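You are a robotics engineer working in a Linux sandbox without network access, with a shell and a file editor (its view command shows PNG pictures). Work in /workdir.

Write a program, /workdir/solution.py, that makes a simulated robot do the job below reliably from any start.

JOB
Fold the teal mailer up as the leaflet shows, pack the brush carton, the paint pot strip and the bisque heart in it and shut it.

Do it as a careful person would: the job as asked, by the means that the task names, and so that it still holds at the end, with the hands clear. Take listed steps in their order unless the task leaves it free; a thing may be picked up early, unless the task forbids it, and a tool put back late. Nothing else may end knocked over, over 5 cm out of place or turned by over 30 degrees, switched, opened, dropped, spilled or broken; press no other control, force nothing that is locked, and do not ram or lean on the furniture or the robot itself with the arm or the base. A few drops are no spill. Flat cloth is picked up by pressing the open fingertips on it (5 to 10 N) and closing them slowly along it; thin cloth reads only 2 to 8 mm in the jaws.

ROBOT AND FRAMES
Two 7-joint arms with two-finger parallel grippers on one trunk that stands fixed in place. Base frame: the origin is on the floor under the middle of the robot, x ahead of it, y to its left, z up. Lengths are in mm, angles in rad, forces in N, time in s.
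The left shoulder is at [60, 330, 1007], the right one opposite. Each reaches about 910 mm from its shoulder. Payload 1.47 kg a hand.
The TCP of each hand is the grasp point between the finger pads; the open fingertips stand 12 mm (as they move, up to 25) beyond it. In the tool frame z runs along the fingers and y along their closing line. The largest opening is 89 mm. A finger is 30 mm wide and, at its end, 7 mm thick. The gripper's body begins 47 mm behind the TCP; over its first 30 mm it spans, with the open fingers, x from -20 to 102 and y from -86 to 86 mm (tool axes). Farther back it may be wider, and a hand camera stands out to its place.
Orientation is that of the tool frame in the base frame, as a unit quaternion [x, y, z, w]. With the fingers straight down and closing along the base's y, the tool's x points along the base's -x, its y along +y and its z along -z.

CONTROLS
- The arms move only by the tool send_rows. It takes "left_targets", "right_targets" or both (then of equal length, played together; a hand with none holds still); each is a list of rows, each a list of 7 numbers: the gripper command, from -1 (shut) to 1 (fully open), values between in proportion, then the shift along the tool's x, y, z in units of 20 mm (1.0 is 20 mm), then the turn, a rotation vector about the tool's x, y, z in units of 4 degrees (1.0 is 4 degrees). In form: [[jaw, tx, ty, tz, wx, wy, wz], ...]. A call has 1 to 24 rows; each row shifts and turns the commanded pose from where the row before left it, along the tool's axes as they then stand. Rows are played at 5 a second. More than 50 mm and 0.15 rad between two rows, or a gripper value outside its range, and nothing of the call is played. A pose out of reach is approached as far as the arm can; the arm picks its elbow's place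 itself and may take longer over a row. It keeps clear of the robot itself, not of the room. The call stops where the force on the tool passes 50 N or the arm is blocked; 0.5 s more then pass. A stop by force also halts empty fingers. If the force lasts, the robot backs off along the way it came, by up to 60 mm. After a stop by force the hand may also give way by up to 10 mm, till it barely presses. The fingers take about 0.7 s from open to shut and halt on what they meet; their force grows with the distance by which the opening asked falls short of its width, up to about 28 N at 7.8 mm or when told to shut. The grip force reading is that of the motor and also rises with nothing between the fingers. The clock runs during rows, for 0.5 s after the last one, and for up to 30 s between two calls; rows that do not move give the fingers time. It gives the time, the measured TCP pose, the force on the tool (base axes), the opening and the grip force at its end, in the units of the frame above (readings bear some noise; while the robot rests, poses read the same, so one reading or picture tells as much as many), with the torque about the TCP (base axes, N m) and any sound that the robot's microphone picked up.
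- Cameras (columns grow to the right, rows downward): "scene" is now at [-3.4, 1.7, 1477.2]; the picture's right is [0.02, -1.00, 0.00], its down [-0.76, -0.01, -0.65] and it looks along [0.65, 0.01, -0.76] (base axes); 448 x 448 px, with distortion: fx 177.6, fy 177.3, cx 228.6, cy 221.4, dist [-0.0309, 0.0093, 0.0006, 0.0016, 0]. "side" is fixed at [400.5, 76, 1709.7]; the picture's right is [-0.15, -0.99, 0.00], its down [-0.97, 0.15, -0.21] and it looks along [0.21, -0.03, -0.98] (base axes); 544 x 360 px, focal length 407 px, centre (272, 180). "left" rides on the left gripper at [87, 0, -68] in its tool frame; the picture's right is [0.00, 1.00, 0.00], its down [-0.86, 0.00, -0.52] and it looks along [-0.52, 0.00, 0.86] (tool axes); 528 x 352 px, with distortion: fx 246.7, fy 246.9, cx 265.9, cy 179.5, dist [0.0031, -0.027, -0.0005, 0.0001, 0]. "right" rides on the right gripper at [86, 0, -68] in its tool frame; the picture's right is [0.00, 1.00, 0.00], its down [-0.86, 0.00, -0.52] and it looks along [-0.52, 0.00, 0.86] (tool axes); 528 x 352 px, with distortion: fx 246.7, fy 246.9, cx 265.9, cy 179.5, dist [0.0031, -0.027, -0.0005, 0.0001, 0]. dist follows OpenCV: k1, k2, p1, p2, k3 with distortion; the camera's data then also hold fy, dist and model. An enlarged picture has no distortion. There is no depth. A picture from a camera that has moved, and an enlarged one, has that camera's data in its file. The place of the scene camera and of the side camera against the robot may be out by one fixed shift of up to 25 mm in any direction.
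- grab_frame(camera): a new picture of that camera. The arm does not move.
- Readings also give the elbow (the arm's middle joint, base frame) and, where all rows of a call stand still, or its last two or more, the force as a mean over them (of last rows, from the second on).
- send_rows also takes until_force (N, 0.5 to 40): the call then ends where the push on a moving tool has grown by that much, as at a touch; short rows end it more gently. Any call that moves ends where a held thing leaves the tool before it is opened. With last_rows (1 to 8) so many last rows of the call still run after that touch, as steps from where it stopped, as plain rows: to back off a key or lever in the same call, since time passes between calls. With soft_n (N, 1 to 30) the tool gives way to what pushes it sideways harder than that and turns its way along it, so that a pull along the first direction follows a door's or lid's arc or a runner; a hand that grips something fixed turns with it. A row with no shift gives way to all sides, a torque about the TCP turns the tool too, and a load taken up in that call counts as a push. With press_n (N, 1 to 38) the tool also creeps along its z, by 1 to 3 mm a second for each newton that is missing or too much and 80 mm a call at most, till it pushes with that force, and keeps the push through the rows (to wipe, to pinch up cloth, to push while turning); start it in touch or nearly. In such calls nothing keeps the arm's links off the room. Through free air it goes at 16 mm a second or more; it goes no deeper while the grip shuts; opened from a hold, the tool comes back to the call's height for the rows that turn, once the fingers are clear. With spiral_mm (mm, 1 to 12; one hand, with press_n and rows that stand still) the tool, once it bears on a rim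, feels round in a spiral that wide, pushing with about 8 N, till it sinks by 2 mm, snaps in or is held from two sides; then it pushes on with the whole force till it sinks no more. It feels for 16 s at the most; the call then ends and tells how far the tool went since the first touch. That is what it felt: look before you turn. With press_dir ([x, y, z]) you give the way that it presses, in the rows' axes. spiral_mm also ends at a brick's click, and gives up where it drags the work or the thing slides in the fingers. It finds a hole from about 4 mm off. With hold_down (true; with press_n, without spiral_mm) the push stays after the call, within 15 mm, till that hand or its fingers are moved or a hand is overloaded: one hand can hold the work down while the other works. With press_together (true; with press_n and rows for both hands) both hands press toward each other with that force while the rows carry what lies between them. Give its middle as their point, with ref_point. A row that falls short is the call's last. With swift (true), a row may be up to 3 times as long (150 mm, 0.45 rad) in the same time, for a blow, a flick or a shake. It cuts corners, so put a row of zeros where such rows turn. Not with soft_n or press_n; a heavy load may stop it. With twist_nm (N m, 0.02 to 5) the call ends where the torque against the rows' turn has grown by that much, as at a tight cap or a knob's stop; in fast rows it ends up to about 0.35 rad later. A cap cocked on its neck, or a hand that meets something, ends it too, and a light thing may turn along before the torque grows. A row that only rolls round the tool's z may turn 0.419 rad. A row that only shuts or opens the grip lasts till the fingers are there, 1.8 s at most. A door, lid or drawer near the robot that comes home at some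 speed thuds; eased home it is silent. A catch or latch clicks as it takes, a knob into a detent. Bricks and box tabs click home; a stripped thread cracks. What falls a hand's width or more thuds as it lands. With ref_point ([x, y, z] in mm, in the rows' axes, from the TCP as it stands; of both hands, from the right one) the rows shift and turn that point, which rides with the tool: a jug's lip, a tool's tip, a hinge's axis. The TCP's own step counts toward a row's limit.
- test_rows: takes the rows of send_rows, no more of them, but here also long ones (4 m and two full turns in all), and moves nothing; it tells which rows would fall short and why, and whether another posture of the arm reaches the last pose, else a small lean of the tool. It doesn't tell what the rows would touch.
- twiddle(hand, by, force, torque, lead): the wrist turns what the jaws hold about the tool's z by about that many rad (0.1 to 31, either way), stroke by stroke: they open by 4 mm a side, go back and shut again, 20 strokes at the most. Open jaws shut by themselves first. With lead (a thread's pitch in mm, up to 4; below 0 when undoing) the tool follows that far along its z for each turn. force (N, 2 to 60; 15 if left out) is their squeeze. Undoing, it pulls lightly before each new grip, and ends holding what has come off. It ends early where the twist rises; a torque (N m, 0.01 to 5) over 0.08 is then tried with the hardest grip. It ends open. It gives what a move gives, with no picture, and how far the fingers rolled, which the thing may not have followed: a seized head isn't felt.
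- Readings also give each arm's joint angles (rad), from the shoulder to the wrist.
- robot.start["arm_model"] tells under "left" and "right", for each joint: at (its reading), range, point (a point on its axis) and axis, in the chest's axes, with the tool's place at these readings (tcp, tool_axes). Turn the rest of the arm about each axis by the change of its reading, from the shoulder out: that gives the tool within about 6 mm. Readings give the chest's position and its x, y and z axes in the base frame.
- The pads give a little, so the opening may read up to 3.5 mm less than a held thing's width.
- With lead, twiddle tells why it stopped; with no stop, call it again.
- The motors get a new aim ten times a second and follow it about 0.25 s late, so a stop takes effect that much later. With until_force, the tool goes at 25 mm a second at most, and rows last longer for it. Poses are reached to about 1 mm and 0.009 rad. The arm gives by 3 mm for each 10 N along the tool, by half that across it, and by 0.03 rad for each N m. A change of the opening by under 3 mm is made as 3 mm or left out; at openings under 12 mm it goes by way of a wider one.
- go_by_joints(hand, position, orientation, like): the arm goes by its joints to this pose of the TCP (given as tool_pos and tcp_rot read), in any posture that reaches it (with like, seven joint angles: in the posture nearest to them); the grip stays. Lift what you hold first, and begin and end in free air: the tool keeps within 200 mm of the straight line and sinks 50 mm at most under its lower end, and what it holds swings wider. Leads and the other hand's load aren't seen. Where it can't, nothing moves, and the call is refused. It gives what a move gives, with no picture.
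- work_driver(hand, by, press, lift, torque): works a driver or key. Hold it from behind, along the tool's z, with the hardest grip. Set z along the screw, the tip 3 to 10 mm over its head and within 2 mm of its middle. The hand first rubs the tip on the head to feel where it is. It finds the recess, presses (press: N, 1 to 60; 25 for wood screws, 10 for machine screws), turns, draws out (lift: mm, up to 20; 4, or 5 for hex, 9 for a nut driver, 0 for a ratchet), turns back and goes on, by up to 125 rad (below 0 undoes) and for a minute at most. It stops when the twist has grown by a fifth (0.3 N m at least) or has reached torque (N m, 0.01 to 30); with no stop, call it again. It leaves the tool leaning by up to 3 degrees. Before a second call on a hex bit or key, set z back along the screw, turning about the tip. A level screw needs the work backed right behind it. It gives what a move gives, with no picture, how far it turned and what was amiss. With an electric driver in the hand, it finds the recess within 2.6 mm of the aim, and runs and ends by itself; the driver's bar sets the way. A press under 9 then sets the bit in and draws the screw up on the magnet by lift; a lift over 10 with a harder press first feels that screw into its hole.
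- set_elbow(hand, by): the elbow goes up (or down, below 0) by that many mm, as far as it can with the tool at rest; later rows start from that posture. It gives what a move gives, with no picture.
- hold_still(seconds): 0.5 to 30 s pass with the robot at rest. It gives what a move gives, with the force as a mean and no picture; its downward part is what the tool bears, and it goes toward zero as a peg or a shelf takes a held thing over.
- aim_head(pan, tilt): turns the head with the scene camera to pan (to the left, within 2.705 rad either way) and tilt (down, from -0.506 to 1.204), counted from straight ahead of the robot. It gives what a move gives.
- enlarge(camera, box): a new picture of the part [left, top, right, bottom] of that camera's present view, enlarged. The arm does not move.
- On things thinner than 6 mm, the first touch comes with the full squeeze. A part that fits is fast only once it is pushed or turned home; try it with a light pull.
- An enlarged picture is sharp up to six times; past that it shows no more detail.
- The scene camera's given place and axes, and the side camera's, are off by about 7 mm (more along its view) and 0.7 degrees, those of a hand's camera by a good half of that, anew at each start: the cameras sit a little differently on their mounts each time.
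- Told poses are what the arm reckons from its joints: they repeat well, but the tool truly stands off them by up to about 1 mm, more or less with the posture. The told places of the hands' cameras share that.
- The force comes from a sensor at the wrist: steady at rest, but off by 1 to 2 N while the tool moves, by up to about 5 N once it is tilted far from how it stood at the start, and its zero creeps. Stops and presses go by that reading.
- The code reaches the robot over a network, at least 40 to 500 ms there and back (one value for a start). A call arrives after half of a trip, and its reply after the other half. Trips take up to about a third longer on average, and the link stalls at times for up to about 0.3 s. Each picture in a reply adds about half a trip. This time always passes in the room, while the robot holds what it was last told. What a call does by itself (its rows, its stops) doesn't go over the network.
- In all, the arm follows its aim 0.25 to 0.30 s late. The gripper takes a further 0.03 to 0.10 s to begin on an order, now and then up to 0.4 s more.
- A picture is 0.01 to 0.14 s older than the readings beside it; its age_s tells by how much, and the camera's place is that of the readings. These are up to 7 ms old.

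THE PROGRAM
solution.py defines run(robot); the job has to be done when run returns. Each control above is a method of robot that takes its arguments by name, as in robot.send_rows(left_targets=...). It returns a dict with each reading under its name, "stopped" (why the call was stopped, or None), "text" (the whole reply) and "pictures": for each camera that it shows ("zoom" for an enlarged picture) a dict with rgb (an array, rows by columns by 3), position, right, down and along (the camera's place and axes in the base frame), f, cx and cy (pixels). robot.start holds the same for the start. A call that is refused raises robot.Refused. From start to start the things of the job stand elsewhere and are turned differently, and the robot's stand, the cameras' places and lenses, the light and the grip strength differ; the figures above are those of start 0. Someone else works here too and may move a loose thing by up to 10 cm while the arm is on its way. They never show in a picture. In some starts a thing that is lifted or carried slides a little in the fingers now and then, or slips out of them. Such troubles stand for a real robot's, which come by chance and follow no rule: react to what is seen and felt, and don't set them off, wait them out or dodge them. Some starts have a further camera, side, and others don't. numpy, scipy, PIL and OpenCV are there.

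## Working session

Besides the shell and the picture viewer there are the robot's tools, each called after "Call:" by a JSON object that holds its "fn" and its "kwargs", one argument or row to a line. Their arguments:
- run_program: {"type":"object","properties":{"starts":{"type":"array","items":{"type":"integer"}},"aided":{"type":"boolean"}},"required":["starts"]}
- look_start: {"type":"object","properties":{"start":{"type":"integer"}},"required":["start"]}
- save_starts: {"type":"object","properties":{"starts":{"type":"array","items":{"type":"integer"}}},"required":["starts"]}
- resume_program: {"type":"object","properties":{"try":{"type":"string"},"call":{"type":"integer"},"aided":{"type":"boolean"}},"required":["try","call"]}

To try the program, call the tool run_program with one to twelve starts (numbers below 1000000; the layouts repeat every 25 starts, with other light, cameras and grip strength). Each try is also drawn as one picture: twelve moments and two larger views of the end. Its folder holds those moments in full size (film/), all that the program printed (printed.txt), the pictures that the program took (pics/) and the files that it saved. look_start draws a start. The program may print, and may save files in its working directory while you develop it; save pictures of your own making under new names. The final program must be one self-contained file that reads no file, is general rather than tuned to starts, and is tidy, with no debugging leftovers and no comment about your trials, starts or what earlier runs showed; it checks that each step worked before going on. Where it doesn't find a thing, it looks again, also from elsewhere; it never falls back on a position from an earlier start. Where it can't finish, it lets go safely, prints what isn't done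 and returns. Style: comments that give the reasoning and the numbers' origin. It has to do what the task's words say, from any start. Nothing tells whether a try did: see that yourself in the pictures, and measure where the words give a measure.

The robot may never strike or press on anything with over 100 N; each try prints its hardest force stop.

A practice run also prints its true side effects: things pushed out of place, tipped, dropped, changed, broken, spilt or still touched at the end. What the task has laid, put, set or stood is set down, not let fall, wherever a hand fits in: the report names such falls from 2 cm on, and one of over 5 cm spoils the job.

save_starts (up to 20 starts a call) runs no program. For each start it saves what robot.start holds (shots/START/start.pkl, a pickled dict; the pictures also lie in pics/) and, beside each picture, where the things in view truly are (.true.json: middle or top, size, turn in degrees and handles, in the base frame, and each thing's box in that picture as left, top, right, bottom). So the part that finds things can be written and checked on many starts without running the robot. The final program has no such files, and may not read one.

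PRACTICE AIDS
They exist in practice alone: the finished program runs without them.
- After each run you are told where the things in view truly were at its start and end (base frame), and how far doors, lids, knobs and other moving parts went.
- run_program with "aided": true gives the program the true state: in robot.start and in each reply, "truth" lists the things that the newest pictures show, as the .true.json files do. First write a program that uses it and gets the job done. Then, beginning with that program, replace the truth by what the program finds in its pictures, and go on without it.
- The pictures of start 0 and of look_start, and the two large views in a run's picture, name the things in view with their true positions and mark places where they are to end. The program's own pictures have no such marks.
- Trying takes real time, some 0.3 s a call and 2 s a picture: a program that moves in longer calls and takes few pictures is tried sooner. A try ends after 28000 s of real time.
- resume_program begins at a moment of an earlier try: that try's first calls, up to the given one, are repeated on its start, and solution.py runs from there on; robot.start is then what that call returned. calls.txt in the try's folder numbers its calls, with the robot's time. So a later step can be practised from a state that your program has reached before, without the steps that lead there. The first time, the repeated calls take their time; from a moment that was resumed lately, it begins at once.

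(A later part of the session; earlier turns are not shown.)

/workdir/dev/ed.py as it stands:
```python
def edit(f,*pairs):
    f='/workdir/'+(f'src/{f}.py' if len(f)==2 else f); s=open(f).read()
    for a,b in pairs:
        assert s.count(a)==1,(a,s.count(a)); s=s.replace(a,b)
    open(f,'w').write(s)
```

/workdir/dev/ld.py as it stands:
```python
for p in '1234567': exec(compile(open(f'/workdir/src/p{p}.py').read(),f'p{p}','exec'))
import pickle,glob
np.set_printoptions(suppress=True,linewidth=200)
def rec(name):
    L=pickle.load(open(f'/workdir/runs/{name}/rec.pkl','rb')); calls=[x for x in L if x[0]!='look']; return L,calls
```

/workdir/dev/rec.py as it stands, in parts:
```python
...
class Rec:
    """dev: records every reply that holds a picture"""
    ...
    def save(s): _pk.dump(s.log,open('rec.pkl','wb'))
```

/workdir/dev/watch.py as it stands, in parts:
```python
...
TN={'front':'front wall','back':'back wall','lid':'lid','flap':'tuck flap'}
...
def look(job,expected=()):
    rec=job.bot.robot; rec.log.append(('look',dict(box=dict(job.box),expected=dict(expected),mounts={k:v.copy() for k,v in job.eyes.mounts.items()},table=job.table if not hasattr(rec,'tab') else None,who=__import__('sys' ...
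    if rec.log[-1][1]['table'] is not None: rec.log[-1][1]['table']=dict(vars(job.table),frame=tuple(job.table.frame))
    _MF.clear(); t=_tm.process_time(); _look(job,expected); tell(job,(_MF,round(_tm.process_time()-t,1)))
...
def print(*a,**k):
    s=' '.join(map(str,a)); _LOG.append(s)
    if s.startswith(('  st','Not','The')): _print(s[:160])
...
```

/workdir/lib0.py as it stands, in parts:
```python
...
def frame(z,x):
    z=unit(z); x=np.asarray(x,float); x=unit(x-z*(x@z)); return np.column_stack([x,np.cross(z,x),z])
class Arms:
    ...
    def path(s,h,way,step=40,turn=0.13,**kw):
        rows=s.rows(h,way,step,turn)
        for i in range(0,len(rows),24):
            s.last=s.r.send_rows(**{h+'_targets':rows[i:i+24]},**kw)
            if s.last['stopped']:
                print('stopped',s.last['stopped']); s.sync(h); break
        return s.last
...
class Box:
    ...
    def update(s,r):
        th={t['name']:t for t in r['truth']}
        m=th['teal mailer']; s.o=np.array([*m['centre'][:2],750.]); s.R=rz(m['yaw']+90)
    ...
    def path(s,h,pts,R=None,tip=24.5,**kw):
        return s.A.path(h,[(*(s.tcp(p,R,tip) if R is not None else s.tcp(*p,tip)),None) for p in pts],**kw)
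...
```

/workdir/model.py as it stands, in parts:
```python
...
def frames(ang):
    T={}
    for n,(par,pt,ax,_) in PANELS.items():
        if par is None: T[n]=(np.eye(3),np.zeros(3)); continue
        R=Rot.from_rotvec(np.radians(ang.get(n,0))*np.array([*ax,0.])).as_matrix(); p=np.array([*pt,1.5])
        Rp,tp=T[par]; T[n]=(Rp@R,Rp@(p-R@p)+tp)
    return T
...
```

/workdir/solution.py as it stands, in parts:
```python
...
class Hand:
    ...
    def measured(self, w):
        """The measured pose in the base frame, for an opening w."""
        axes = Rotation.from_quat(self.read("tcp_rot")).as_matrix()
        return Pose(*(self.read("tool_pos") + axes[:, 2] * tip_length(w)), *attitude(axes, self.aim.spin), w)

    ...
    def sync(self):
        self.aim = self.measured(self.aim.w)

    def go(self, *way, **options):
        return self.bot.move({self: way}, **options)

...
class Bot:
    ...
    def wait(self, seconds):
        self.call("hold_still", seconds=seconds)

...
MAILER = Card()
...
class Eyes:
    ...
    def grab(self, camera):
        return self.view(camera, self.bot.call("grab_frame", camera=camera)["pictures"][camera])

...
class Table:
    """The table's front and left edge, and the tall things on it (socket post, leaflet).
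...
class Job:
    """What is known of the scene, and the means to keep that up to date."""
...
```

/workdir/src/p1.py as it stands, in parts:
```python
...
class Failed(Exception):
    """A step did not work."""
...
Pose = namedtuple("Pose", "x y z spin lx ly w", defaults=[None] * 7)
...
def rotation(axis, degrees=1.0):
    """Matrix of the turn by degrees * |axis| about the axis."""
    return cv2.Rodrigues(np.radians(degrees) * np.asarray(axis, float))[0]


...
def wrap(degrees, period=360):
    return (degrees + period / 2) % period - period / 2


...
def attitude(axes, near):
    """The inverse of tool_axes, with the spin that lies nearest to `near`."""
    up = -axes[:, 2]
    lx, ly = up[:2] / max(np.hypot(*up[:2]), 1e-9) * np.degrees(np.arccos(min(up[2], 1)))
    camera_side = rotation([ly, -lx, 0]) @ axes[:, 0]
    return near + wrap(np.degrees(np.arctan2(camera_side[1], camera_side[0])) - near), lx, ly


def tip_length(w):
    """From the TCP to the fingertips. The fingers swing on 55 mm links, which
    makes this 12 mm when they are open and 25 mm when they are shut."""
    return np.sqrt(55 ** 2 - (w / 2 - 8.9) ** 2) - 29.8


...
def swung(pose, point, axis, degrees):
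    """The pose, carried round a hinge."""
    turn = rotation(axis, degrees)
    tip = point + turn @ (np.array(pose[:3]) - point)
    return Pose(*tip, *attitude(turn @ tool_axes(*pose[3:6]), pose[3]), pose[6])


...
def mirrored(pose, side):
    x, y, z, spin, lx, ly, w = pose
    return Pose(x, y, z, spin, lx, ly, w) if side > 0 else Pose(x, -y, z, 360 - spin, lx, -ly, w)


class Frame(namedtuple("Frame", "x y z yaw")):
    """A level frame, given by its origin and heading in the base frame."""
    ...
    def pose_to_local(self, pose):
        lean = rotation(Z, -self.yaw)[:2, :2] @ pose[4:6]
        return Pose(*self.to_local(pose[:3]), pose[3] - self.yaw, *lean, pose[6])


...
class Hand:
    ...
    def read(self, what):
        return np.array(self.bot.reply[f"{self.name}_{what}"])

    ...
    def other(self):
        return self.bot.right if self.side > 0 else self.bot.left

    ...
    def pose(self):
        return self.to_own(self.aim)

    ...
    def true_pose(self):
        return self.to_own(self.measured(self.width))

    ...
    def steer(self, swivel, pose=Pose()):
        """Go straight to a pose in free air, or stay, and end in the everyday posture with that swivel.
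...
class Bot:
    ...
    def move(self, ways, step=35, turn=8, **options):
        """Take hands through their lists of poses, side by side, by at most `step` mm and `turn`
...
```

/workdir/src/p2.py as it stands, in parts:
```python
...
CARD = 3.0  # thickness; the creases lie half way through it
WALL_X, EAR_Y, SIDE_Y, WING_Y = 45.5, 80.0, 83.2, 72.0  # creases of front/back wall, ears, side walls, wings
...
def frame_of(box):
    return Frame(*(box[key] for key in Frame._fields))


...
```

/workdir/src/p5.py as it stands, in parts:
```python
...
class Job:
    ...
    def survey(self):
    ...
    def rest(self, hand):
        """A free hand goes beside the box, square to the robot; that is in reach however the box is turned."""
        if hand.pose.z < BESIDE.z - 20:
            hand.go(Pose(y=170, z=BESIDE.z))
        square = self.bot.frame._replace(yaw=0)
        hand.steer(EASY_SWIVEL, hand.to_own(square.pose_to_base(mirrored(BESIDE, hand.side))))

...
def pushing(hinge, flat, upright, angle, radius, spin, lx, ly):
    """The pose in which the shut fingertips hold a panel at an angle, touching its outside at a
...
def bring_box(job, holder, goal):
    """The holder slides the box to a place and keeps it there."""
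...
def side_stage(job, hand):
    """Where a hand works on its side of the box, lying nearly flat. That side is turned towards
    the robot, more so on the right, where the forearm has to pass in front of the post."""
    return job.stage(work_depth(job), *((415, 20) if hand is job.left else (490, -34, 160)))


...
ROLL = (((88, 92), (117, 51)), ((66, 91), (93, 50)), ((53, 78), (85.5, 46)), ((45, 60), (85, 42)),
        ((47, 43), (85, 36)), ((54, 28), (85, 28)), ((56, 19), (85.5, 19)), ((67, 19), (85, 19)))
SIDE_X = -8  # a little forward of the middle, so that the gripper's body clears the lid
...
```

```bash
cd /workdir && cat > dev/rolls.py <<'EOF'
import sys,os
exec(open('/workdir/dev/ld.py').read())
def rolls(name):
    L,C=rec(name)
    n=0; box=None; frames={}; nxt={}
    for k,aa,r in L:
        if k=='look': box=aa['box']; continue
        frames[n]=box; n+=1
    for i,(k,aa,r) in enumerate(C):
        if k=='send_rows' and aa.get('until_force')==6:
            side='left' if 'left_targets' in aa else 'right'; s=1 if side=='left' else -1
            # true frame from the last picture before
            j=i
            while C[j][0] not in('grab_frame','enlarge'): j-=1
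            T={}
            for q in range(j-2,j+1): T.update({t['name']:t for t in C[q][2].get('truth',[]) or []})
            if 'teal mailer' in T: m=T['teal mailer']; f=Frame(*m['centre'][:2],750,wrap(m['yaw']+90))
            else: f=frame_of(frames[i])
            out=[]; start=False
            for q in range(j+1,i+2):
                k2,a2,r=C[q]
                w=r[f'{side}_grip_width']
                if w>30: start=True
                if not start or k2=='hold_still': continue
                ax=Rotation.from_quat(r[f'{side}_tcp_rot']).as_matrix()
                p=Pose(*(np.array(r[f'{side}_tool_pos'])+ax[:,2]*tip_length(w)),*attitude(ax,180+f.yaw),w)
                p=mirrored(f.pose_to_local(p),s); F=np.array(r[f'{side}_force'])@rotation(Z,f.yaw); F[1]*=s
                out.append(f"{p.y:.0f},{p.z:.0f},{w:.0f}({F[1]:.0f},{F[2]:.0f})"+('!' if r['stopped'] and 'left the' in r['stopped'] else '')+('*' if 'click' in r['text'] else ''))
            print(name,side[0],i,' '.join(out[2:]))
for name in sys.argv[1:]: rolls(name)
EOF
python3 dev/rolls.py $(ls runs | grep -E '^05[012]' )
```

```text
(no output)
```

```bash
cd /workdir && ls runs | tail -20; python3 - <<'EOF'
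exec(open('/workdir/dev/ld.py').read())
L,C=rec('052_start2')
print(C[345][0], {k:(v if not isinstance(v,list) else len(v)) for k,v in C[345][1].items()})
EOF
cat dev/rec.py
```

```text
049_start1
049_start16
049_start18
049_start22
049_start8
050_start12
051_start0
051_start10
051_start18
051_start2
051_start22
051_start24
051_start3
051_start7
052_start2
052_start21
052_start22
052_start3
052_start5
052_start8
send_rows {}

import pickle as _pk, time as _tm
class Rec:
    """dev: records every reply that holds a picture"""
    def __init__(s,r): s.r=r; s.start=r.start; s.Refused=r.Refused; s.log=[('start',{},r.start)]; s.n=0
    def __getattr__(s,k):
        f=getattr(s.r,k)
        def g(**a):
            r=f(**a); s.n+=1; s.log.append((k,a if k!='send_rows' else {},r)); return r
        return g
    def save(s): _pk.dump(s.log,open('rec.pkl','wb'))
```

```bash
cd /workdir && sed -i "s/a if k!='send_rows' else {}/a/" dev/rec.py && head -3 runs/052_start2/calls.txt | cut -c1-300; sed -n '345,347p' runs/052_start2/calls.txt | cut -c1-400; python3 - <<'EOF'
exec(open('/workdir/dev/ld.py').read())
L,C=rec('052_start2')
print(C[345][2]['stopped']); print(C[346][2]['stopped'])
EOF
```

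```text
1 1.6 s aim_head
2 1.8 s grab_frame
3 4.7 s go_by_joints
345 608.8 s send_rows
346 610.6 s send_rows
347 612.3 s send_rows
stopped in row 7 (left hand): the force on the tool changed by as much as was asked; the commanded pose now lies on the row's line, as far along as the tool got
stopped in row 5 (left hand): the force on the tool changed by as much as was asked; the commanded pose now lies on the row's line, as far along as the tool got
```

```bash
cd /workdir && python3 - <<'EOF'
s=open('dev/rolls.py').read()
s=s.replace("""        if k=='send_rows' and aa.get('until_force')==6:
            side='left' if 'left_targets' in aa else 'right'; s=1 if side=='left' else -1""",
"""        if k=='send_rows' and i+1<len(C) and all('as was asked' in (C[q][2].get('stopped') or '') for q in(i,i+1)):
            side='left' if 'left hand' in r['stopped'] else 'right'; s=1 if side=='left' else -1
            if ('left hand' in C[i+1][2]['stopped'])!=(s>0): continue""")
open('dev/rolls.py','w').write(s)
EOF
python3 dev/rolls.py $(ls runs | grep -E '^05[012]' )
```

```text
050_start12 r 276 69,63,47(1,1) 64,52,45(-1,2) 65,42,37(1,4) 69,30,31(-1,4) 70,20,30(-1,3) 75,19,20(-0,1) 80,20,10(1,3) 89,19,24(-4,-0) 89,11,24(-4,2)* 80,9,24(-1,1) 80,78,24(-1,0) 78,68,0(-1,0) 77,61,0(-1,2) 77,61,0(-1,1)
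050_start12 l 333 71,63,47(2,1) 66,52,44(1,2) 66,41,38(-1,3) 70,29,31(-1,3) 71,20,31(-1,2) 76,19,21(-2,1) 81,20,9(-1,3) 90,20,25(-3,-0) 90,11,25(-3,3)* 81,9,24(0,0) 81,79,24(-0,1) 80,68,0(0,1) 79,60,0(0,2) 79,60,0(-0,2)
051_start0 r 289 70,64,47(1,1) 64,51,44(0,1) 66,40,38(1,3) 70,28,32(0,1)! 70,28,32(0,0) 71,20,28(1,1)! 71,20,28(0,1) 76,20,20(1,0) 80,20,9(1,2) 89,19,24(-3,-1) 89,10,24(-3,1)* 81,9,24(-0,-0) 81,78,24(-0,-1) 78,69,0(-0,-0) 77,61,0(0,0) 78,60,0(-1,1)
051_start0 l 346 69,64,46(0,2) 64,53,45(-0,2) 66,39,38(0,2) 69,28,31(0,1) 71,18,31(-1,2) 76,18,21(-2,0) 80,19,10(0,5) 89,18,25(-4,-1) 89,10,25(-4,3)* 82,8,24(0,0) 81,78,24(0,-0) 78,69,0(-0,0) 77,60,0(0,0) 77,60,0(0,1)
051_start10 r 271 70,64,45(1,2) 66,51,45(1,1) 66,40,39(0,2) 69,28,31(-0,1) 71,19,31(-0,1) 75,18,20(-1,-0) 80,19,10(0,2) 88,18,24(-3,-1) 88,11,25(-3,2)* 80,8,24(0,-0) 80,79,24(0,-0) 79,69,0(0,0) 78,62,0(1,1) 78,61,0(1,1)
051_start10 l 328 71,64,45(0,2) 67,53,45(0,2) 66,40,39(-0,3) 70,28,31(-1,2) 71,19,29(-1,1) 76,18,21(-2,0) 80,19,9(-1,3) 89,18,24(-3,-0) 89,10,24(-3,2)* 80,8,24(-0,0) 81,78,24(-0,0) 80,68,0(-1,0) 79,60,0(-0,1) 79,59,0(0,2)
051_start18 r 270 71,63,45(1,1) 67,52,44(1,1) 68,42,39(-0,2) 71,29,31(-1,2) 73,20,31(-1,1) 77,20,26(-2,-1)! 78,19,19(-2,1) 81,20,10(-3,1) 90,19,25(-4,-1) 90,12,25(-3,2) 83,9,24(0,-0)* 82,78,24(1,-0) 81,68,0(1,-0) 81,61,0(1,1) 81,60,0(1,1)
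051_start18 l 329 69,63,47(2,2) 64,53,44(1,2) 65,41,39(0,2) 69,29,31(0,2)! 69,29,31(1,3) 69,21,29(2,4) 75,19,20(1,2) 79,20,9(4,5) 89,19,24(-2,-0) 89,10,24(-3,2)* 79,8,24(-0,0) 80,78,24(-0,0) 77,68,0(-0,1) 77,60,0(0,1) 77,60,0(0,1)
051_start2 r 285 71,63,45(2,2) 66,52,45(1,2) 67,41,38(0,3) 70,29,30(0,2) 73,19,30(-0,2) 77,19,19(-2,-0) 81,18,9(-2,1) 91,18,26(-5,-2) 90,12,25(-3,3)* 83,8,24(1,-0) 82,78,24(0,-1) 80,68,0(1,0) 79,60,0(1,1) 79,60,0(1,1)
051_start2 l 343 69,63,47(2,1) 64,52,44(0,1) 66,40,39(1,3) 69,30,30(0,2)! 69,29,30(3,4) 70,20,30(-0,2) 75,19,20(-0,-0) 79,19,10(1,3) 89,18,25(-2,-1) 89,9,25(-3,2)* 80,8,24(0,-0) 79,78,24(0,0) 78,68,0(0,-0) 78,60,0(1,1) 77,60,0(-0,1)
051_start24 r 258 70,64,47(0,2) 65,52,44(-1,2) 66,41,39(-0,3) 70,29,30(-1,3) 71,19,28(-1,1) 76,20,19(-1,1) 80,20,10(-1,2) 90,20,24(-4,-1) 89,12,24(-5,2) 81,10,24(-1,1)* 81,78,24(-1,-0) 79,69,0(-1,0) 78,61,0(-1,1) 78,60,0(-1,1)
051_start24 l 315 70,64,47(2,1) 65,53,44(0,1) 66,40,39(0,2) 70,28,31(-0,2) 71,18,30(-1,0) 77,18,21(-1,-0) 81,19,9(1,4) 90,18,25(-3,-1)* 90,10,25(-2,1) 82,8,24(0,-1) 82,79,24(0,-0) 79,68,0(0,-0) 78,61,0(1,0) 78,60,0(1,0)
051_start7 r 280 70,62,47(-0,0) 64,51,44(-1,1) 66,40,39(-2,2) 69,28,30(-1,2) 70,19,29(-2,1) 75,18,19(-1,-0)! 77,18,18(-2,-0)! 77,18,18(-2,0) 81,18,9(-2,-0) 89,18,24(-5,-1) 89,12,24(-5,2) 81,8,24(-1,-0) 81,77,24(-1,-0) 79,68,0(-1,-0) 79,61,0(-1,0)* 79,60,0(-1,1)
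051_start7 l 338 68,61,44(1,1) 64,51,45(-0,2) 66,40,37(3,5) 70,28,30(0,0)! 69,28,30(1,3) 69,20,30(1,3) 75,19,20(1,0) 79,19,9(1,4) 88,18,24(-2,-0)* 88,9,24(-3,2) 79,8,24(-0,-0) 79,77,24(-0,-1) 77,67,0(0,0) 77,60,0(0,1) 77,60,0(-1,1)
052_start2 r 285 71,63,45(1,2) 65,52,45(1,2) 67,41,39(0,3) 70,29,30(-0,2) 72,19,30(-0,1) 77,19,17(3,2) 80,19,9(0,0)! 81,19,9(-1,1) 91,17,25(-4,-1) 89,11,24(-3,2) 82,7,24(1,-0) 81,79,24(1,-0) 80,67,0(1,-0) 79,61,0(1,1)* 79,60,0(1,1)
052_start2 l 345 69,63,45(1,1) 65,52,45(0,1) 66,39,38(1,3) 69,28,31(1,1)! 68,28,31(1,2) 70,20,29(2,3) 74,19,22(0,2) 77,19,19(-2,4) 82,18,24(-0,-0) 81,8,24(-0,0) 72,9,24(1,0) 72,78,24(1,-1) 78,68,0(0,-0) 78,59,0(1,1) 78,60,0(1,2)
052_start2 l 407 70,64,47(1,2) 67,53,47(4,3) 68,42,42(3,4) 74,33,38(10,9) 73,26,41(9,12) 75,26,40(2,10) 77,26,39(-0,11) 76,26,40(10,11) 74,16,44(7,9) 69,14,46(15,9) 62,78,24(0,-0)! 62,77,24(0,-0) 79,67,0(-0,-0) 79,60,0(1,1) 79,60,0(1,1)
052_start2 l 470 69,64,48(1,3) 64,54,47(1,3) 66,43,41(2,4) 67,32,35(-2,5) 68,24,34(-1,7) 72,23,34(-5,4) 75,23,34(-6,4) 72,22,34(1,5) 70,16,31(0,12) 63,18,31(0,3)! 62,16,30(4,18) 64,75,31(0,-0)! 62,78,31(0,-0) 79,68,31(0,-0) 78,58,30(-0,1) 75,56,30(0,2)
052_start2 l 532 70,61,46(1,-1) 65,50,46(1,-1) 66,38,38(1,-1) 69,28,31(2,2) 71,18,30(2,1) 76,18,18(2,-0) 80,18,10(3,2) 89,18,24(-2,-1)* 89,9,24(-2,1) 80,8,24(0,-1) 80,77,24(1,0) 79,67,0(0,-0) 78,60,0(0,1) 78,60,0(0,1)
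052_start21 r 253 72,63,45(0,2) 68,53,45(1,2) 69,42,39(-0,3) 72,29,32(-0,2) 73,20,28(-1,2) 79,19,19(-3,0) 82,20,9(-2,2) 91,19,25(-4,-2) 91,12,25(-3,3)* 82,10,24(-0,0) 83,79,24(-0,0) 81,68,0(-0,0) 81,60,0(0,1) 81,59,0(-0,1)
052_start21 l 314 68,63,45(0,2) 63,52,45(0,2) 65,41,39(0,2) 68,29,32(-1,0) 70,20,30(-1,2) 74,19,21(-1,-0) 80,20,9(1,3) 89,19,24(-3,-1) 89,11,24(-3,2)* 81,9,23(-0,0) 81,78,23(0,-0) 78,69,0(0,0) 77,60,0(0,1) 77,60,0(0,1)
052_start22 r 305 71,62,45(3,2) 67,51,45(1,2) 67,40,39(0,3) 70,28,31(-1,3) 72,19,28(-0,1) 77,18,18(-2,-1)! 77,18,18(-0,-0)! 77,19,18(-1,-0) 81,19,9(-1,1) 91,19,24(-3,-1) 90,11,24(-3,3) 82,9,24(0,0)* 81,78,24(1,1) 80,68,0(1,0) 80,60,0(1,1) 79,60,0(1,1)
052_start22 l 361 70,64,45(2,2) 65,53,45(0,2) 67,39,39(0,2) 70,28,31(-0,2) 71,19,31(-0,2) 75,19,21(-2,0) 80,19,9(-1,3) 90,18,25(-3,-0) 90,9,25(-2,2)* 81,8,24(1,0) 81,77,24(1,-0) 78,68,0(1,0) 78,61,0(1,1) 78,60,0(1,1)
052_start3 r 309 71,63,47(2,1) 66,52,44(1,2) 67,41,39(-0,2) 70,29,30(-0,2) 71,20,29(-1,2) 78,20,9(4,2) 81,19,9(0,0) 90,20,24(-2,-0) 89,12,24(-3,2)* 81,9,24(0,0) 81,79,24(0,0) 79,69,0(0,0) 79,60,0(1,2) 79,60,0(1,1)
052_start3 l 366 70,64,44(2,0) 65,52,45(0,1) 67,41,39(0,3) 70,29,31(-1,1)! 70,29,31(-0,2) 71,20,29(-0,1) 76,19,20(-0,-0) 81,19,10(0,2) 90,19,24(-3,-1) 90,10,24(-3,2)* 81,8,24(0,-1) 81,78,24(-1,-0) 79,68,0(0,-0) 79,60,0(-1,1) 79,60,0(0,1)
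052_start5 r 439 71,62,45(0,1) 67,52,45(-1,1) 68,40,39(-1,2) 71,28,30(-1,2) 72,19,30(-2,1) 77,19,20(-3,0) 81,19,10(-4,1) 91,19,25(-5,-1) 91,10,25(-4,2)* 82,8,24(-0,0) 82,77,24(-0,-0) 81,67,0(-0,0) 80,61,0(0,1) 80,60,0(0,1)
052_start5 l 499 71,63,46(1,1) 66,51,43(-1,2) 66,40,38(-2,2) 70,28,31(-0,2) 71,19,31(-1,2) 76,19,21(-1,0) 81,19,9(-1,2) 89,19,25(-3,-1) 89,10,25(-3,2)* 81,8,24(0,0) 81,78,24(0,-0) 80,68,0(-0,-0) 79,60,0(1,1) 79,60,0(0,0)
052_start8 r 282 71,63,45(3,0) 66,53,45(1,1) 68,39,38(0,2) 72,27,31(-1,1) 72,18,28(-1,-1) 76,18,20(-3,-1) 81,19,10(-3,1) 90,18,24(-4,-2) 89,11,24(-4,2)* 82,8,24(0,-0) 82,79,24(0,-1) 79,68,0(0,-0) 79,61,0(1,1) 79,60,0(0,1)
052_start8 l 342 70,63,45(1,2) 65,52,44(0,1) 66,41,39(-1,2) 70,30,32(-1,1) 71,18,29(-1,0) 76,19,21(-2,-0) 81,19,9(-1,4) 90,18,25(-4,-0) 90,10,25(-3,2)* 81,8,24(0,-0) 82,77,24(-0,-0) 80,67,0(-0,-0) 79,60,0(0,0) 79,60,0(0,1)
```

```bash
cd /workdir
cat src/p3.py | sed -n 1,45p; sed -n 1,30p src/p4.py; cat build.sh
```

```text
class Eyes:
    """The cameras, with what has been learnt of how each sits on its mount."""

    def __init__(self, bot):
        self.bot = bot
        self.mounts = {camera: np.zeros(6) for camera in ("scene", "left", "right")}
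        self.overview = None  # the scene camera's whole picture, since the head last moved

    def view(self, camera, picture):
        return View(picture, self.mounts[camera], np.vstack([hand.balls() for hand in self.bot.hands]))

    def grab(self, camera):
        return self.view(camera, self.bot.call("grab_frame", camera=camera)["pictures"][camera])

    def aim_head(self, point):
        x, y, z = point - np.array(self.bot.robot.start["pictures"]["scene"]["position"])
        self.bot.call("aim_head", pan=float(np.arctan2(y, x)), tilt=float(np.arctan2(-z, np.hypot(x, y))))
        self.overview = self.grab("scene")

    def zoom(self, point, radius):
        """The scene camera's enlarged picture of what lies within the radius of a point."""
        middle = self.overview.project(point)
        half = radius * self.overview.focal / ((point - self.overview.eye) @ self.overview.axes[:, 2])
        box = np.clip([middle - half, middle + half], 0, self.overview.size).ravel()
        return self.view("scene", self.bot.call("enlarge", camera="scene", box=box.astype(int).tolist())["pictures"]["zoom"])


# ------------------------------------------------------------------- the survey

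USUAL_TABLE = 750  # only a first guess at the table's height; it is measured by touch
LOOK_HEIGHT = 275  # fingertips above the table; a hand camera then sees the whole blank
# Spreads of the camera mounts (mm, degrees), from the robot's description.
HAND_MOUNT, HEAD_MOUNT = (4, 0.4), (15, 0.7)


def locate_blank(bot, eyes, views):
    """The blank to within a centimetre: from the given views, else with the hands drawn aside."""
    for y in (0, 300, -300, None):
        frame = views and search_blank(views, USUAL_TABLE)
        if frame:
            box = flat_blank(frame)
            fit(box, views, dict(x=50, y=50, z=30, yaw=15), grains=(8, 3))
            return box


class Table:
    """The table's front and left edge, and the tall things on it (socket post, leaflet).
    The robot stands square to it. Its top is brighter than they are, and than the floor."""

    X_RANGE, Y_RANGE, CELL = (340, 1000), (-600, 600), 4
    TALL = 200  # the height up to which the hands keep off what stands on it

    def __init__(self, views, box, places):
        self.z = box["z"]
        self.frame = Frame(0, 0, self.z, 0)
        self.points = grid(self.frame, self.X_RANGE, self.Y_RANGE, self.CELL)
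        xs, ys = self.points[:, 0, 0], self.points[0, :, 1]
        known = self.grown(self.cover(box), 8)
        rim = self.grown(known, 40) & ~known
        for thing, place in places.items():
            known |= self.grown(self.hull([footprint(thing, place)]), 20)
        layers = []
        for rgb, seen in (view.sample(view.rgb, self.points) for view in views):
            if (seen & rim).sum() > 300:
                light = rgb.mean(-1)
                layers.append(np.ma.array(light / np.percentile(light[seen & rim], 70), mask=~seen | known))
        light = np.ma.median(np.ma.array(layers), axis=0)  # what only one view hides drops out
        self.front = self.rise(xs, np.ma.median(light[:, abs(ys - box["y"]) < 330], axis=1), xs < box["x"])
        near = (xs > self.front + 20) & (xs < self.front + 300)
        self.left = self.rise(ys[::-1], np.ma.median(light[near], axis=0)[::-1], ys[::-1] > box["y"] + 150)
        top = (xs[:, None] > self.front + 4) & (ys < self.left - 4)
        # A tall thing is a wide patch, shadow and all; its foot is the darker part of that.
        shade = top & (light.filled(1) < 0.9)
#!/bin/bash
# build.sh [dev file]: final program, or with a dev hook appended
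cd /workdir; cat src/p[1-7].py > solution.py
if [ -n "$1" ]; then cat dev/rec.py dev/$1.py >> solution.py; fi
python3 -m py_compile solution.py && wc -l solution.py
```

```bash
cd /workdir && cat > dev/mkres.py <<'EOF'
"""mkres.py RUN CALL exp.py : solution.py that resumes with a rebuilt Job and runs exp(job)"""
import sys,base64,zlib
exec(open('/workdir/dev/ld.py').read())
name,call,exp=sys.argv[1],int(sys.argv[2]),sys.argv[3]
L,C=rec(name); n=0; table=None; look=None; after=None
for k,a,r in L:
    if k=='look':
        table=table or a['table']
        if n<=call: look=a
        elif after is None: after=a
    else: n+=1
s=C[0][2]
state=dict(start={k:s[k] for k in('arm_model','chest axes','chest position')},scene=s['pictures']['scene']['position'],table=table,box=(after or look)['box'],mounts=look['mounts'])
rd=next(C[i][2] for i in range(call,0,-1) if 'left_tool_pos' in C[i][2]); state['read']={k:v for k,v in rd.items() if k!='pictures'}
blob=base64.b64encode(zlib.compress(pickle.dumps(state))).decode()
out=''.join(open(f'/workdir/src/p{p}.py').read() for p in '1234567')+open('/workdir/dev/rec.py').read()+open('/workdir/dev/watch.py').read()
out+=f'''
import base64,zlib
_S=_pk.loads(zlib.decompress(base64.b64decode("{blob}")))
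def say(*a): _print(*a); _LOG.append(' '.join(map(str,a)))
def state(hand,tag=''):
    F=hand.read('force')@rotation(Z,hand.bot.frame.yaw); F[1]*=hand.side
    say(tag,np.round(hand.true_pose,1).tolist(),'F',np.round(F,1).tolist(),'clicks',hand.bot.clicks)
def truth(job,*names):
    T={{}}
    for c in('scene','left','right'): T.update({{t['name']:t for t in job.bot.call('grab_frame',camera=c).get('truth',[])}})
    say('   truth',{{n:round(T['teal mailer '+TN[n]]['now']) for n in names if 'teal mailer '+TN[n] in T}})
def run(robot):
    robot=Rec(robot)
    robot.start={{**_S['read'],**robot.start,**_S['start'],'pictures':{{'scene':{{'position':_S['scene']}}}}}}
    job=Job(robot); job.box=dict(_S['box']); job.eyes.mounts=_S['mounts']
    job.table=Table.__new__(Table); vars(job.table).update(_S['table']); job.table.frame=Frame(*job.table.frame)
    job.bot.frame=frame_of(job.box); job.eyes.overview=job.eyes.grab('scene')
    for h in job.hands:
        roll=np.degrees(h.read('joint angles')[6])+330
        h.aim=Pose(spin=roll if h.side>0 else 360-roll,w=h.width); h.sync()
    try: exp(job)
    finally: open('log.txt','w').write('\\n'.join(_LOG)+'\\n'); robot.save()
'''+open(exp).read()
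open('/workdir/solution.py','w').write(out); compile(out,'s','exec'); print('ok',len(out))
EOF
cat > dev/e1.py <<'EOF'
def exp(job):
    hand=job.left; job.right.holds=MAILER; job.right.aim=job.right.aim._replace(w=0)
    job.bot.frame=Frame(588,135,job.table.z,20.3)
    w=hand.width; hand.aim=hand.measured(0)
    names=('left wall','left top','left inner')
    state(hand,'start'); truth(job,*names)
    for lean in (10,0):
        hand.go(Pose(ly=lean),turn=2.5); state(hand,f'lean {lean}')
    truth(job,*names)
    if hand.width>12:
        hand.go(Pose(y=72,w=30),step=10); hand.go(Pose(z=10),step=5); state(hand,'low')
        hand.go(Pose(y=80,w=0),step=30); job.bot.wait(0.5); state(hand,'pinch'); truth(job,*names)
EOF
python3 dev/mkres.py 052_start2 339 dev/e1.py
```

```text
ok 106298
```

Call:
{"fn": "resume_program", "kwargs": {
  "try": "runs/052_start2",
  "call": 339,
  "aided": true
}}

```text
start 2: the program crashed; ended at 599 s after 0 calls; force stops 0; side effects: kit box front is still touched; kit box left side is still touched; kit box left inner is still touched; picture: runs/053_start2/film.png
truly, at the start (base frame, mm): teal mailer middle [592.0, 64.0, 751.0], turned -75.0 degrees; brush carton middle [790.0, -256.0, 758.0], turned -161.0 degrees; teal mailer inside top [596.0, 65.0, 753.0], turned -75.0 degrees; paint pot strip middle [741.0, 358.0, 758.0], turned 46.0 degrees; bisque heart middle [547.0, -150.0, 758.0], turned 60.0 degrees; teal mailer right front ear middle [548.0, -51.0, 751.0], turned to -0.0 degrees (shut 90.0, open 0.0); teal mailer left front ear middle [496.0, 141.0, 751.0], turned to -0.0 degrees (shut 90.0, open 0.0); drying fan plug middle [565.0, -372.0, 865.0], turned 0.0 degrees; teal mailer front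 wall middle [521.0, 45.0, 751.0], turned to 0.0 degrees (shut 90.0, open 0.0); teal mailer right wall top middle [630.0, -74.0, 751.0], turned to -0.0 degrees (shut 90.0, open 0.0); teal mailer right inner wall middle [638.0, -104.0, 751.0], turned to -0.0 degrees (shut 90.0, open 0.0); teal mailer right outer wall middle [621.0, -44.0, 751.0], turned to -0.0 degrees (shut 90.0, open 0.0); teal mailer left wall top middle [554.0, 203.0, 751.0], turned to -0.0 degrees (shut 90.0, open 0.0); teal mailer left outer wall middle [563.0, 173.0, 751.0], turned to -0.0 degrees (shut 90.0, open 0.0); teal mailer left inner wall middle [546.0, 233.0, 751.0], turned to -0.0 degrees (shut 90.0, open 0.0); teal mailer left back ear middle [636.0, 179.0, 751.0], turned to 0.0 degrees (shut 90.0, open 0.0)
truly, at the end (base frame, mm): teal mailer middle [587.0, 137.0, 751.0], turned -70.0 degrees; brush carton middle [790.0, -256.0, 758.0], turned -161.0 degrees; teal mailer inside top [591.0, 138.0, 753.0], turned -70.0 degrees; paint pot strip middle [822.0, 313.0, 758.0], turned 89.0 degrees; bisque heart middle [532.0, -166.0, 758.0], turned 90.0 degrees; teal mailer left inner wall middle [563.0, 203.0, 782.0], turned to 82.0 degrees (shut 90.0, open 0.0); teal mailer left wall top middle [560.0, 213.0, 809.0], turned to 84.2 degrees (shut 90.0, open 0.0); teal mailer left outer wall middle [559.0, 216.0, 780.0], turned to 88.8 degrees (shut 90.0, open 0.0); teal mailer left front ear middle [535.0, 203.0, 778.0], turned to 89.3 degrees (shut 90.0, open 0.0); teal mailer left back ear middle [585.0, 221.0, 779.0], turned to 89.4 degrees (shut 90.0, open 0.0); teal mailer front wall middle [545.0, 121.0, 780.0], turned to 89.9 degrees (shut 90.0, open 0.0); teal mailer right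 front ear middle [591.0, 53.0, 778.0], turned to 89.4 degrees (shut 90.0, open 0.0); teal mailer right inner wall middle [614.0, 65.0, 781.0], turned to 92.5 degrees (shut 90.0, open 0.0); teal mailer right outer wall middle [616.0, 58.0, 780.0], turned to 89.5 degrees (shut 90.0, open 0.0); teal mailer right wall top middle [615.0, 61.0, 809.0], turned to 86.8 degrees (shut 90.0, open 0.0); teal mailer right back ear middle [640.0, 71.0, 779.0], turned to 89.4 degrees (shut 90.0, open 0.0)
truly, parts that move: teal mailer right front ear turns from 90 (shut) to 0 (open) degrees: -0 at the start, -5 to 166.2 on the way, 89.4 at the end; teal mailer left front ear turns from 90 (shut) to 0 (open) degrees: -0 at the start, -5 to 166.6 on the way, 89.3 at the end; teal mailer front wall turns from 90 (shut) to 0 (open) degrees: 0 at the start, -2.2 to 137.2 on the way, 89.9 at the end; teal mailer right wall top turns from 90 (shut) to 0 (open) degrees: -0 at the start, -0 to 88.3 on the way, 86.8 at the end; teal mailer right inner wall turns from 90 (shut) to 0 (open) degrees: -0 at the start, -0 to 110.2 on the way, 92.5 at the end; teal mailer right outer wall turns from 90 (shut) to 0 (open) degrees: -0 at the start, -0 to 90.6 on the way, 89.5 at the end; teal mailer left wall top turns from 90 (shut) to 0 (open) degrees: -0 at the start, -0 to 99.1 on the way, 84.2 at the end; teal mailer left outer wall turns from 90 (shut) to 0 (open) degrees: -0 at the start, -0 to 90.6 on the way, 88.8 at the end
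Traceback (most recent call last):
  File "solution.py", line 2085, in run
    job.table=Table.__new__(Table); vars(job.table).update(_S['table']); job.table.frame=Frame(*job.table.frame)
                                    ~~~~~~~~~~~~~~~~~~~~~~^^^^^^^^^^^^^
TypeError: 'NoneType' object is not iterable
```

```bash
cd /workdir && cat dev/replay.py | head -40; python3 - <<'EOF'
s=open('/workdir/dev/watch.py').read()
s=s.replace("table=job.table if not hasattr(rec,'tab') else None,","").replace("; rec.tab=1\n    if rec.log[-1][1]['table'] is not None: rec.log[-1][1]['table']=dict(vars(job.table),frame=tuple(job.table.frame))","")
open('/workdir/dev/watch.py','w').write(s)
EOF
grep -n "rec.log.append" -A2 dev/watch.py
```

```text
"""dev: rebuild calibrated views from a recording. exec after the program's source."""
import pickle,sys,os
sys.path.insert(0,'/workdir')
class Stub:
    class Refused(Exception): pass
def load(path):
    """-> list of (index, camera, view, truth), mounts"""
    L=pickle.load(open(path+'/rec.pkl','rb')); r=Stub(); r.start=L[0][2]; bot=Bot(r); eyes=Eyes(bot); out=[]; T={}
    for i,(k,a,rep) in enumerate(L):
        bot.reply={**bot.reply,**rep}; T={**T,**{t['name']:t for t in rep.get('truth',[])}}
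        if k in('grab_frame','enlarge'):
            c=a['camera']; out.append((i,c+('Z' if k=='enlarge' else ''),eyes.view(c,rep['pictures']['zoom' if k=='enlarge' else c]),T))
    return out,eyes
def survey(path):
    V,eyes=load(path); views=[v for _,_,v,_ in V[1:9]]; m=V[8][3]['teal mailer']
    box=flat_blank(Frame(*m['centre'][:2],750,m['yaw']+90))
    fit(box,views,dict(x=50,y=50,yaw=15),[(mo,*(HEAD_MOUNT if c=='scene' else HAND_MOUNT)) for c,mo in eyes.mounts.items()])
    return V,box
def save(ims,cols,name='a',k=1):
    h=max(i.shape[0] for i in ims); w=max(i.shape[1] for i in ims); rows=-(-len(ims)//cols); W=np.zeros((h*rows,w*cols,3),np.float32)
    for n,i in enumerate(ims):
        if i.ndim==2: i=np.dstack([i]*3)
        W[n//cols*h:n//cols*h+i.shape[0],n%cols*w:n%cols*w+i.shape[1]]=i
    W=cv2.resize(W,None,fx=k,fy=k,interpolation=cv2.INTER_CUBIC) if k!=1 else W
    cv2.imwrite(f'/workdir/v/{name}.png',np.uint8(W.clip(0,1)*255)[...,::-1])
25:    rec=job.bot.robot; rec.log.append(('look',dict(box=dict(job.box),expected=dict(expected),mounts={k:v.copy() for k,v in job.eyes.mounts.items()},who=__import__('sys')._getframe(1).f_code.co_name),{}))
26-    _MF.clear(); t=_tm.process_time(); _look(job,expected); tell(job,(_MF,round(_tm.process_time()-t,1)))
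27-Job.look=look
```

```bash
cd /workdir && python3 - <<'EOF'
s=open('/workdir/dev/mkres.py').read()
s=s.replace("        table=table or a['table']\n","")
s=s.replace("s=C[0][2]\n","""s=C[0][2]
class Play:
    class Refused(Exception): pass
    start=s; i=0
    def __getattr__(self,k):
        def g(**a):
            Play.i+=1; assert C[Play.i][0]==k,(k,Play.i,C[Play.i][0]); return C[Play.i][2]
        return g
j=Job(Play()); j.survey(); table=dict(vars(j.table),frame=tuple(j.table.frame))
""")
open('/workdir/dev/mkres.py','w').write(s)
EOF
export OMP_NUM_THREADS=1 OPENBLAS_NUM_THREADS=1; python3 dev/mkres.py 052_start2 339 dev/e1.py
```

```text
ok 279844
```

Call:
{"fn": "resume_program", "kwargs": {
  "try": "runs/052_start2",
  "call": 339,
  "aided": true
}}

```text
start 2: the program ran to its end; ended at 605 s after 9 calls; force stops 0; side effects: kit box front is still touched; kit box left side is still touched; kit box left inner is still touched; picture: runs/054_start2/film.png
truly, at the start (base frame, mm): teal mailer middle [592.0, 64.0, 751.0], turned -75.0 degrees; brush carton middle [790.0, -256.0, 758.0], turned -161.0 degrees; teal mailer inside top [596.0, 65.0, 753.0], turned -75.0 degrees; paint pot strip middle [741.0, 358.0, 758.0], turned 46.0 degrees; bisque heart middle [547.0, -150.0, 758.0], turned 60.0 degrees; teal mailer right front ear middle [548.0, -51.0, 751.0], turned to -0.0 degrees (shut 90.0, open 0.0); teal mailer left front ear middle [496.0, 141.0, 751.0], turned to -0.0 degrees (shut 90.0, open 0.0); drying fan plug middle [565.0, -372.0, 865.0], turned 0.0 degrees; teal mailer front wall middle [521.0, 45.0, 751.0], turned to 0.0 degrees (shut 90.0, open 0.0); teal mailer right wall top middle [630.0, -74.0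, 751.0], turned to -0.0 degrees (shut 90.0, open 0.0); teal mailer right inner wall middle [638.0, -104.0, 751.0], turned to -0.0 degrees (shut 90.0, open 0.0); teal mailer right outer wall middle [621.0, -44.0, 751.0], turned to -0.0 degrees (shut 90.0, open 0.0); teal mailer left wall top middle [554.0, 203.0, 751.0], turned to -0.0 degrees (shut 90.0, open 0.0); teal mailer left outer wall middle [563.0, 173.0, 751.0], turned to -0.0 degrees (shut 90.0, open 0.0); teal mailer left inner wall middle [546.0, 233.0, 751.0], turned to -0.0 degrees (shut 90.0, open 0.0); teal mailer left back ear middle [636.0, 179.0, 751.0], turned to 0.0 degrees (shut 90.0, open 0.0)
truly, at the end (base frame, mm): teal mailer middle [588.0, 135.0, 752.0], turned -70.0 degrees; brush carton middle [790.0, -256.0, 758.0], turned -161.0 degrees; teal mailer inside top [592.0, 136.0, 753.0], turned -70.0 degrees; paint pot strip middle [822.0, 313.0, 758.0], turned 89.0 degrees; bisque heart middle [532.0, -166.0, 758.0], turned 90.0 degrees; teal mailer left inner wall middle [562.0, 207.0, 783.0], turned to 108.6 degrees (shut 90.0, open 0.0); teal mailer left outer wall middle [560.0, 213.0, 780.0], turned to 90.2 degrees (shut 90.0, open 0.0); teal mailer left wall top middle [561.0, 210.0, 810.0], turned to 71.5 degrees (shut 90.0, open 0.0); teal mailer left front ear middle [536.0, 201.0, 778.0], turned to 89.7 degrees (shut 90.0, open 0.0); teal mailer front wall middle [546.0, 119.0, 780.0], turned to 89.9 degrees (shut 90.0, open 0.0); teal mailer right inner wall middle [615.0, 63.0, 781.0], turned to 92.5 degrees (shut 90.0, open 0.0); teal mailer right outer wall middle [617.0, 57.0, 781.0], turned to 89.5 degrees (shut 90.0, open 0.0); teal mailer right wall top middle [616.0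, 60.0, 809.0], turned to 86.8 degrees (shut 90.0, open 0.0); teal mailer right back ear middle [641.0, 69.0, 779.0], turned to 89.4 degrees (shut 90.0, open 0.0); teal mailer left lid wing middle [603.0, 239.0, 852.0], turned to 1.1 degrees (shut 90.0, open 0.0); teal mailer back wall middle [632.0, 151.0, 780.0], turned to 88.7 degrees (shut 90.0, open 0.0)
truly, parts that move: teal mailer right front ear turns from 90 (shut) to 0 (open) degrees: -0 at the start, -0 to -0 on the way, -0 at the end; teal mailer left front ear turns from 90 (shut) to 0 (open) degrees: -0 at the start, -0 to 89.7 on the way, 89.7 at the end; teal mailer front wall turns from 90 (shut) to 0 (open) degrees: 0 at the start, 0 to 89.9 on the way, 89.9 at the end; teal mailer right wall top turns from 90 (shut) to 0 (open) degrees: -0 at the start, -0 to 86.8 on the way, 86.8 at the end; teal mailer right inner wall turns from 90 (shut) to 0 (open) degrees: -0 at the start, -0 to 92.5 on the way, 92.5 at the end; teal mailer right outer wall turns from 90 (shut) to 0 (open) degrees: -0 at the start, -0 to 89.5 on the way, 89.5 at the end; teal mailer left wall top turns from 90 (shut) to 0 (open) degrees: -0 at the start, -0 to 84.3 on the way, 71.5 at the end; teal mailer left outer wall turns from 90 (shut) to 0 (open) degrees: -0 at the start, -0 to 90.3 on the way, 90.2 at the end
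start [-8.3, 77.7, 19.4, 179.7, -0.3, 0.6, 19.2] F [-0.9, -1.8, 3.8] clicks 0
   truth {'left wall': 89, 'left top': 84, 'left inner': 82}
lean 10 [-8.2, 79.2, 19.7, 180.1, -0.2, 8.1, 13.5] F [0.5, -2.9, 2.1] clicks 0
lean 0 [-8.5, 80.0, 19.1, 179.9, -0.0, -0.7, 9.2] F [-0.3, 1.4, 2.8] clicks 0
   truth {'left wall': 90, 'left top': 72, 'left inner': 109}
```

```bash
cd /workdir && python3 - <<'EOF'
import sys; sys.path.insert(0,'/workdir/dev')
from ed import edit
edit('p5',
('''ROLL = (((88, 92), (117, 51)), ((66, 91), (93, 50)), ((53, 78), (85.5, 46)), ((45, 60), (85, 42)),
        ((47, 43), (85, 36)), ((54, 28), (85, 28)), ((56, 19), (85.5, 19)), ((67, 19), (85, 19)))
''','''ROLL = (((53, 78), (85.5, 46)), ((45, 60), (85, 42)), ((47, 43), (85, 36)),
        ((54, 28), (85, 28)), ((56, 19), (85.5, 19)), ((67, 19), (85, 19)))
# The ways into that: from a straight wall that stands up, and from a rolled one that has sprung back.
FROM_STRAIGHT = (((88, 92), (117, 51)), ((66, 91), (93, 50)))
FROM_ROLLED = (((135, 88), (178, 26)), ((85, 88), (128, 26)), ((70, 90), (107, 34)), ((63, 88), (92, 43)))
'''),
('''def fold_side_wall(job, hand):
    """Raise the side wall, roll it over the ears and press its tab into the slot."""
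    holder, side = hand.other, hand.name
    bring_box(job, holder, side_stage(job, hand))
    held = holder.pose

    def under(angle, radius, lean):
        return pushing(np.array([SIDE_X, SIDE_Y, CARD / 2]), Y, Z, angle, radius, 180, 0, lean)

    def jaws(inner, outer):
        (y, z), (dy, dz) = np.add(inner, outer) / 2, np.subtract(outer, inner)
        return Pose(SIDE_X, y, z, 180, 0, np.degrees(np.arctan2(-dz, dy)), np.hypot(dy, dz))

    job.rest(hand)
    hand.steer(70 if hand is job.left else 35)
    hand.go(Pose(SIDE_X, 215, 100, 180, 0, 45, 0))
    hand.go(Pose(y=225, z=30, ly=52))
    holder.go(swung(held, SIDE_Y * Y, -X, 14), step=5, turn=3)  # lifts the flat wall's end by 68 mm
    hand.go(Pose(y=176, z=18), step=15)
    job.bot.move({holder: [held], hand: [under(25, 100, 52)]}, step=5, turn=2)
    hand.go(under(45, 98, 54), under(60, 96, 55), under(75, 95, 55), under(88, 94, 55), step=8)
    for fingertips in ROLL:
        hand.go(jaws(*fingertips), step=5, turn=4)
    clicks = job.bot.clicks
    hand.go(Pose(y=80, w=0), step=30)
    job.bot.wait(0.5)
    # Pinched, the wall can't slide down. So the inner finger alone wipes it down, 3 mm into its way.
    inside = hand.true_pose.y - hand.width / 2
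    hand.go(Pose(y=inside + 15, w=24), step=4)
    hand.go(Pose(z=9), step=2)
    hand.go(Pose(y=inside + 5), step=5)
    hand.go(Pose(z=78))
    hand.go(Pose(0, 79, 68, w=0))
    for force in (6, 10):  # on the wall's top, till the tab clicks
        hand.go(Pose(z=45), step=2, until_force=force)
    hand.go(Pose(x=-10, z=110), Pose(-20, 150, 130))
    job.rest(hand)
    job.latched[side] = job.bot.clicks > clicks
    job.box.update({f"{side} {part}": 90 for part in ("front ear", "back ear", "top", "inner")})
    job.look({f"{side} wall": 90})''',
'''def raise_side_wall(hand):
    """The holder tips the box, so that a fingertip gets under the flat wall's end and can stand it up."""
    def under(angle, radius, lean):
        return pushing(np.array([SIDE_X, SIDE_Y, CARD / 2]), Y, Z, angle, radius, 180, 0, lean)

    holder, held = hand.other, hand.other.pose
    hand.go(Pose(y=225, z=30, ly=52))
    holder.go(swung(held, SIDE_Y * Y, -X, 14), step=5, turn=3)  # lifts the wall's end by 68 mm
    hand.go(Pose(y=176, z=18), step=15)
    hand.bot.move({holder: [held], hand: [under(25, 100, 52)]}, step=5, turn=2)
    hand.go(under(45, 98, 54), under(60, 96, 55), under(75, 95, 55), under(88, 94, 55), step=8)


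def latch_side_wall(hand):
    """Pinch the rolled wall, so that its tab stands over the slot, and push it down into that."""
    hand.go(Pose(y=80, w=0), step=30)
    hand.bot.wait(0.5)
    rocks = 0
    while hand.width > 12:  # more than three layers of card: the tab is stuck on the floor
        if (rocks := rocks + 1) > 3:
            raise Failed(f"the side wall doesn't close; the jaws read {hand.width:.1f} mm")
        hand.go(Pose(ly=10), Pose(ly=0), Pose(), turn=2.5)  # rocking, the inner finger lifts it on
    # Pinched, the wall can't slide down. So the inner finger alone wipes it down, 3 mm into its way.
    inside = hand.true_pose.y - hand.width / 2
    hand.go(Pose(y=inside + 15, w=24), step=4)
    hand.go(Pose(z=9), step=2)
    hand.go(Pose(y=inside + 5), step=5)
    hand.go(Pose(z=78))
    hand.go(Pose(0, 79, 68, w=0))
    for force in (6, 10):  # on the wall's top, till the tab clicks
        hand.go(Pose(z=45), step=2, until_force=force)


def fold_side_wall(job, hand):
    """Raise the side wall, roll it over the ears and press its tab into the slot."""
    def jaws(inner, outer):
        (y, z), (dy, dz) = np.add(inner, outer) / 2, np.subtract(outer, inner)
        return Pose(SIDE_X, y, z, 180, 0, np.degrees(np.arctan2(-dz, dy)), np.hypot(dy, dz))

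    wall, top, inner, *ears = (f"{hand.name} {part}" for part in ("wall", "top", "inner", "front ear", "back ear"))
    if job.box[wall] < 70:  # it has come out of its slot, if it was in
        job.latched.discard(hand)
    bring_box(job, hand.other, side_stage(job, hand))
    job.rest(hand)
    hand.steer(70 if hand is job.left else 35)
    hand.go(Pose(SIDE_X, 215, 100, 180, 0, 45, 0))
    if job.box[top]:
        way_in = FROM_ROLLED
        hand.go(jaws(*way_in[0]))
    else:
        way_in = FROM_STRAIGHT
        raise_side_wall(hand)
    job.box.update({wall: 50, top: 57, inner: 57})  # where they spring back to, unless the tab latches
    clicks = job.bot.clicks
    for fingertips in way_in + ROLL:
        hand.go(jaws(*fingertips), step=5, turn=4)
    latch_side_wall(hand)
    hand.go(Pose(x=-10, z=110), Pose(-20, 150, 130))
    job.rest(hand)
    if job.bot.clicks > clicks:
        job.latched.add(hand)
    if hand in job.latched:
        job.box.update(dict.fromkeys((wall, top, inner, *ears), 90))
    job.look({wall: job.box[wall]})'''),
('''        self.latched = dict(left=False, right=False)''','''        self.latched = set()  # the hands on whose side the wall's tab has clicked home'''))
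edit('p7',('partial(job.latched.get, hand.name))','partial(job.latched.__contains__, hand))'))
EOF
cat > dev/e2.py <<'EOF'
def exp(job):
    hand=job.left; job.right.holds=MAILER; job.right.aim=job.right.aim._replace(w=0); hand.aim=hand.measured(0)
    job.box.update({'left wall':52,'left top':57,'left inner':57})
    go=hand.go
    def g(*a,**k):
        r=go(*a,**k)
        if hand.pose.z<90: state(hand)
        return r
    hand.go=g
    fold_side_wall(job,hand); say(job.latched,job.box['left wall'])
EOF
export OMP_NUM_THREADS=1 OPENBLAS_NUM_THREADS=1; python3 dev/mkres.py 052_start2 380 dev/e2.py; sed -n '/^def track/,/^def /p' src/p2.py
```

```text
ok 280946
def track(box, views, folded):
    """Follow the box in new views. The creases named in `folded` may stand at any angle, since a
    step may have failed. Others change little, and those folded into the box's inside can't be seen."""
    place = dict(x=15, y=15, yaw=8)
    fit(box, views, {**place, **dict.fromkeys(folded, 20)}, grains=(8, 3))
    for name in folded:
        scan(box, views, [{name: angle} for angle in (box[name], *np.arange(0.0, 130, 6))], 2)
    seen = [name for name in list(PANELS)[1:] if name in ("front", "back", "lid") or box[name] < 30]
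    fit(box, views, {**place, **dict.fromkeys(seen, 5), **dict.fromkeys(folded, 15)}, grains=(3, 1.2))


def relocate(box, views):
```

```bash
cd /workdir && sed -i 's/    if job.box\[top\]:/    if job.box[top] > 30:/' src/p5.py && export OMP_NUM_THREADS=1 OPENBLAS_NUM_THREADS=1; python3 dev/mkres.py 052_start2 380 dev/e2.py
```

```text
ok 280951
```

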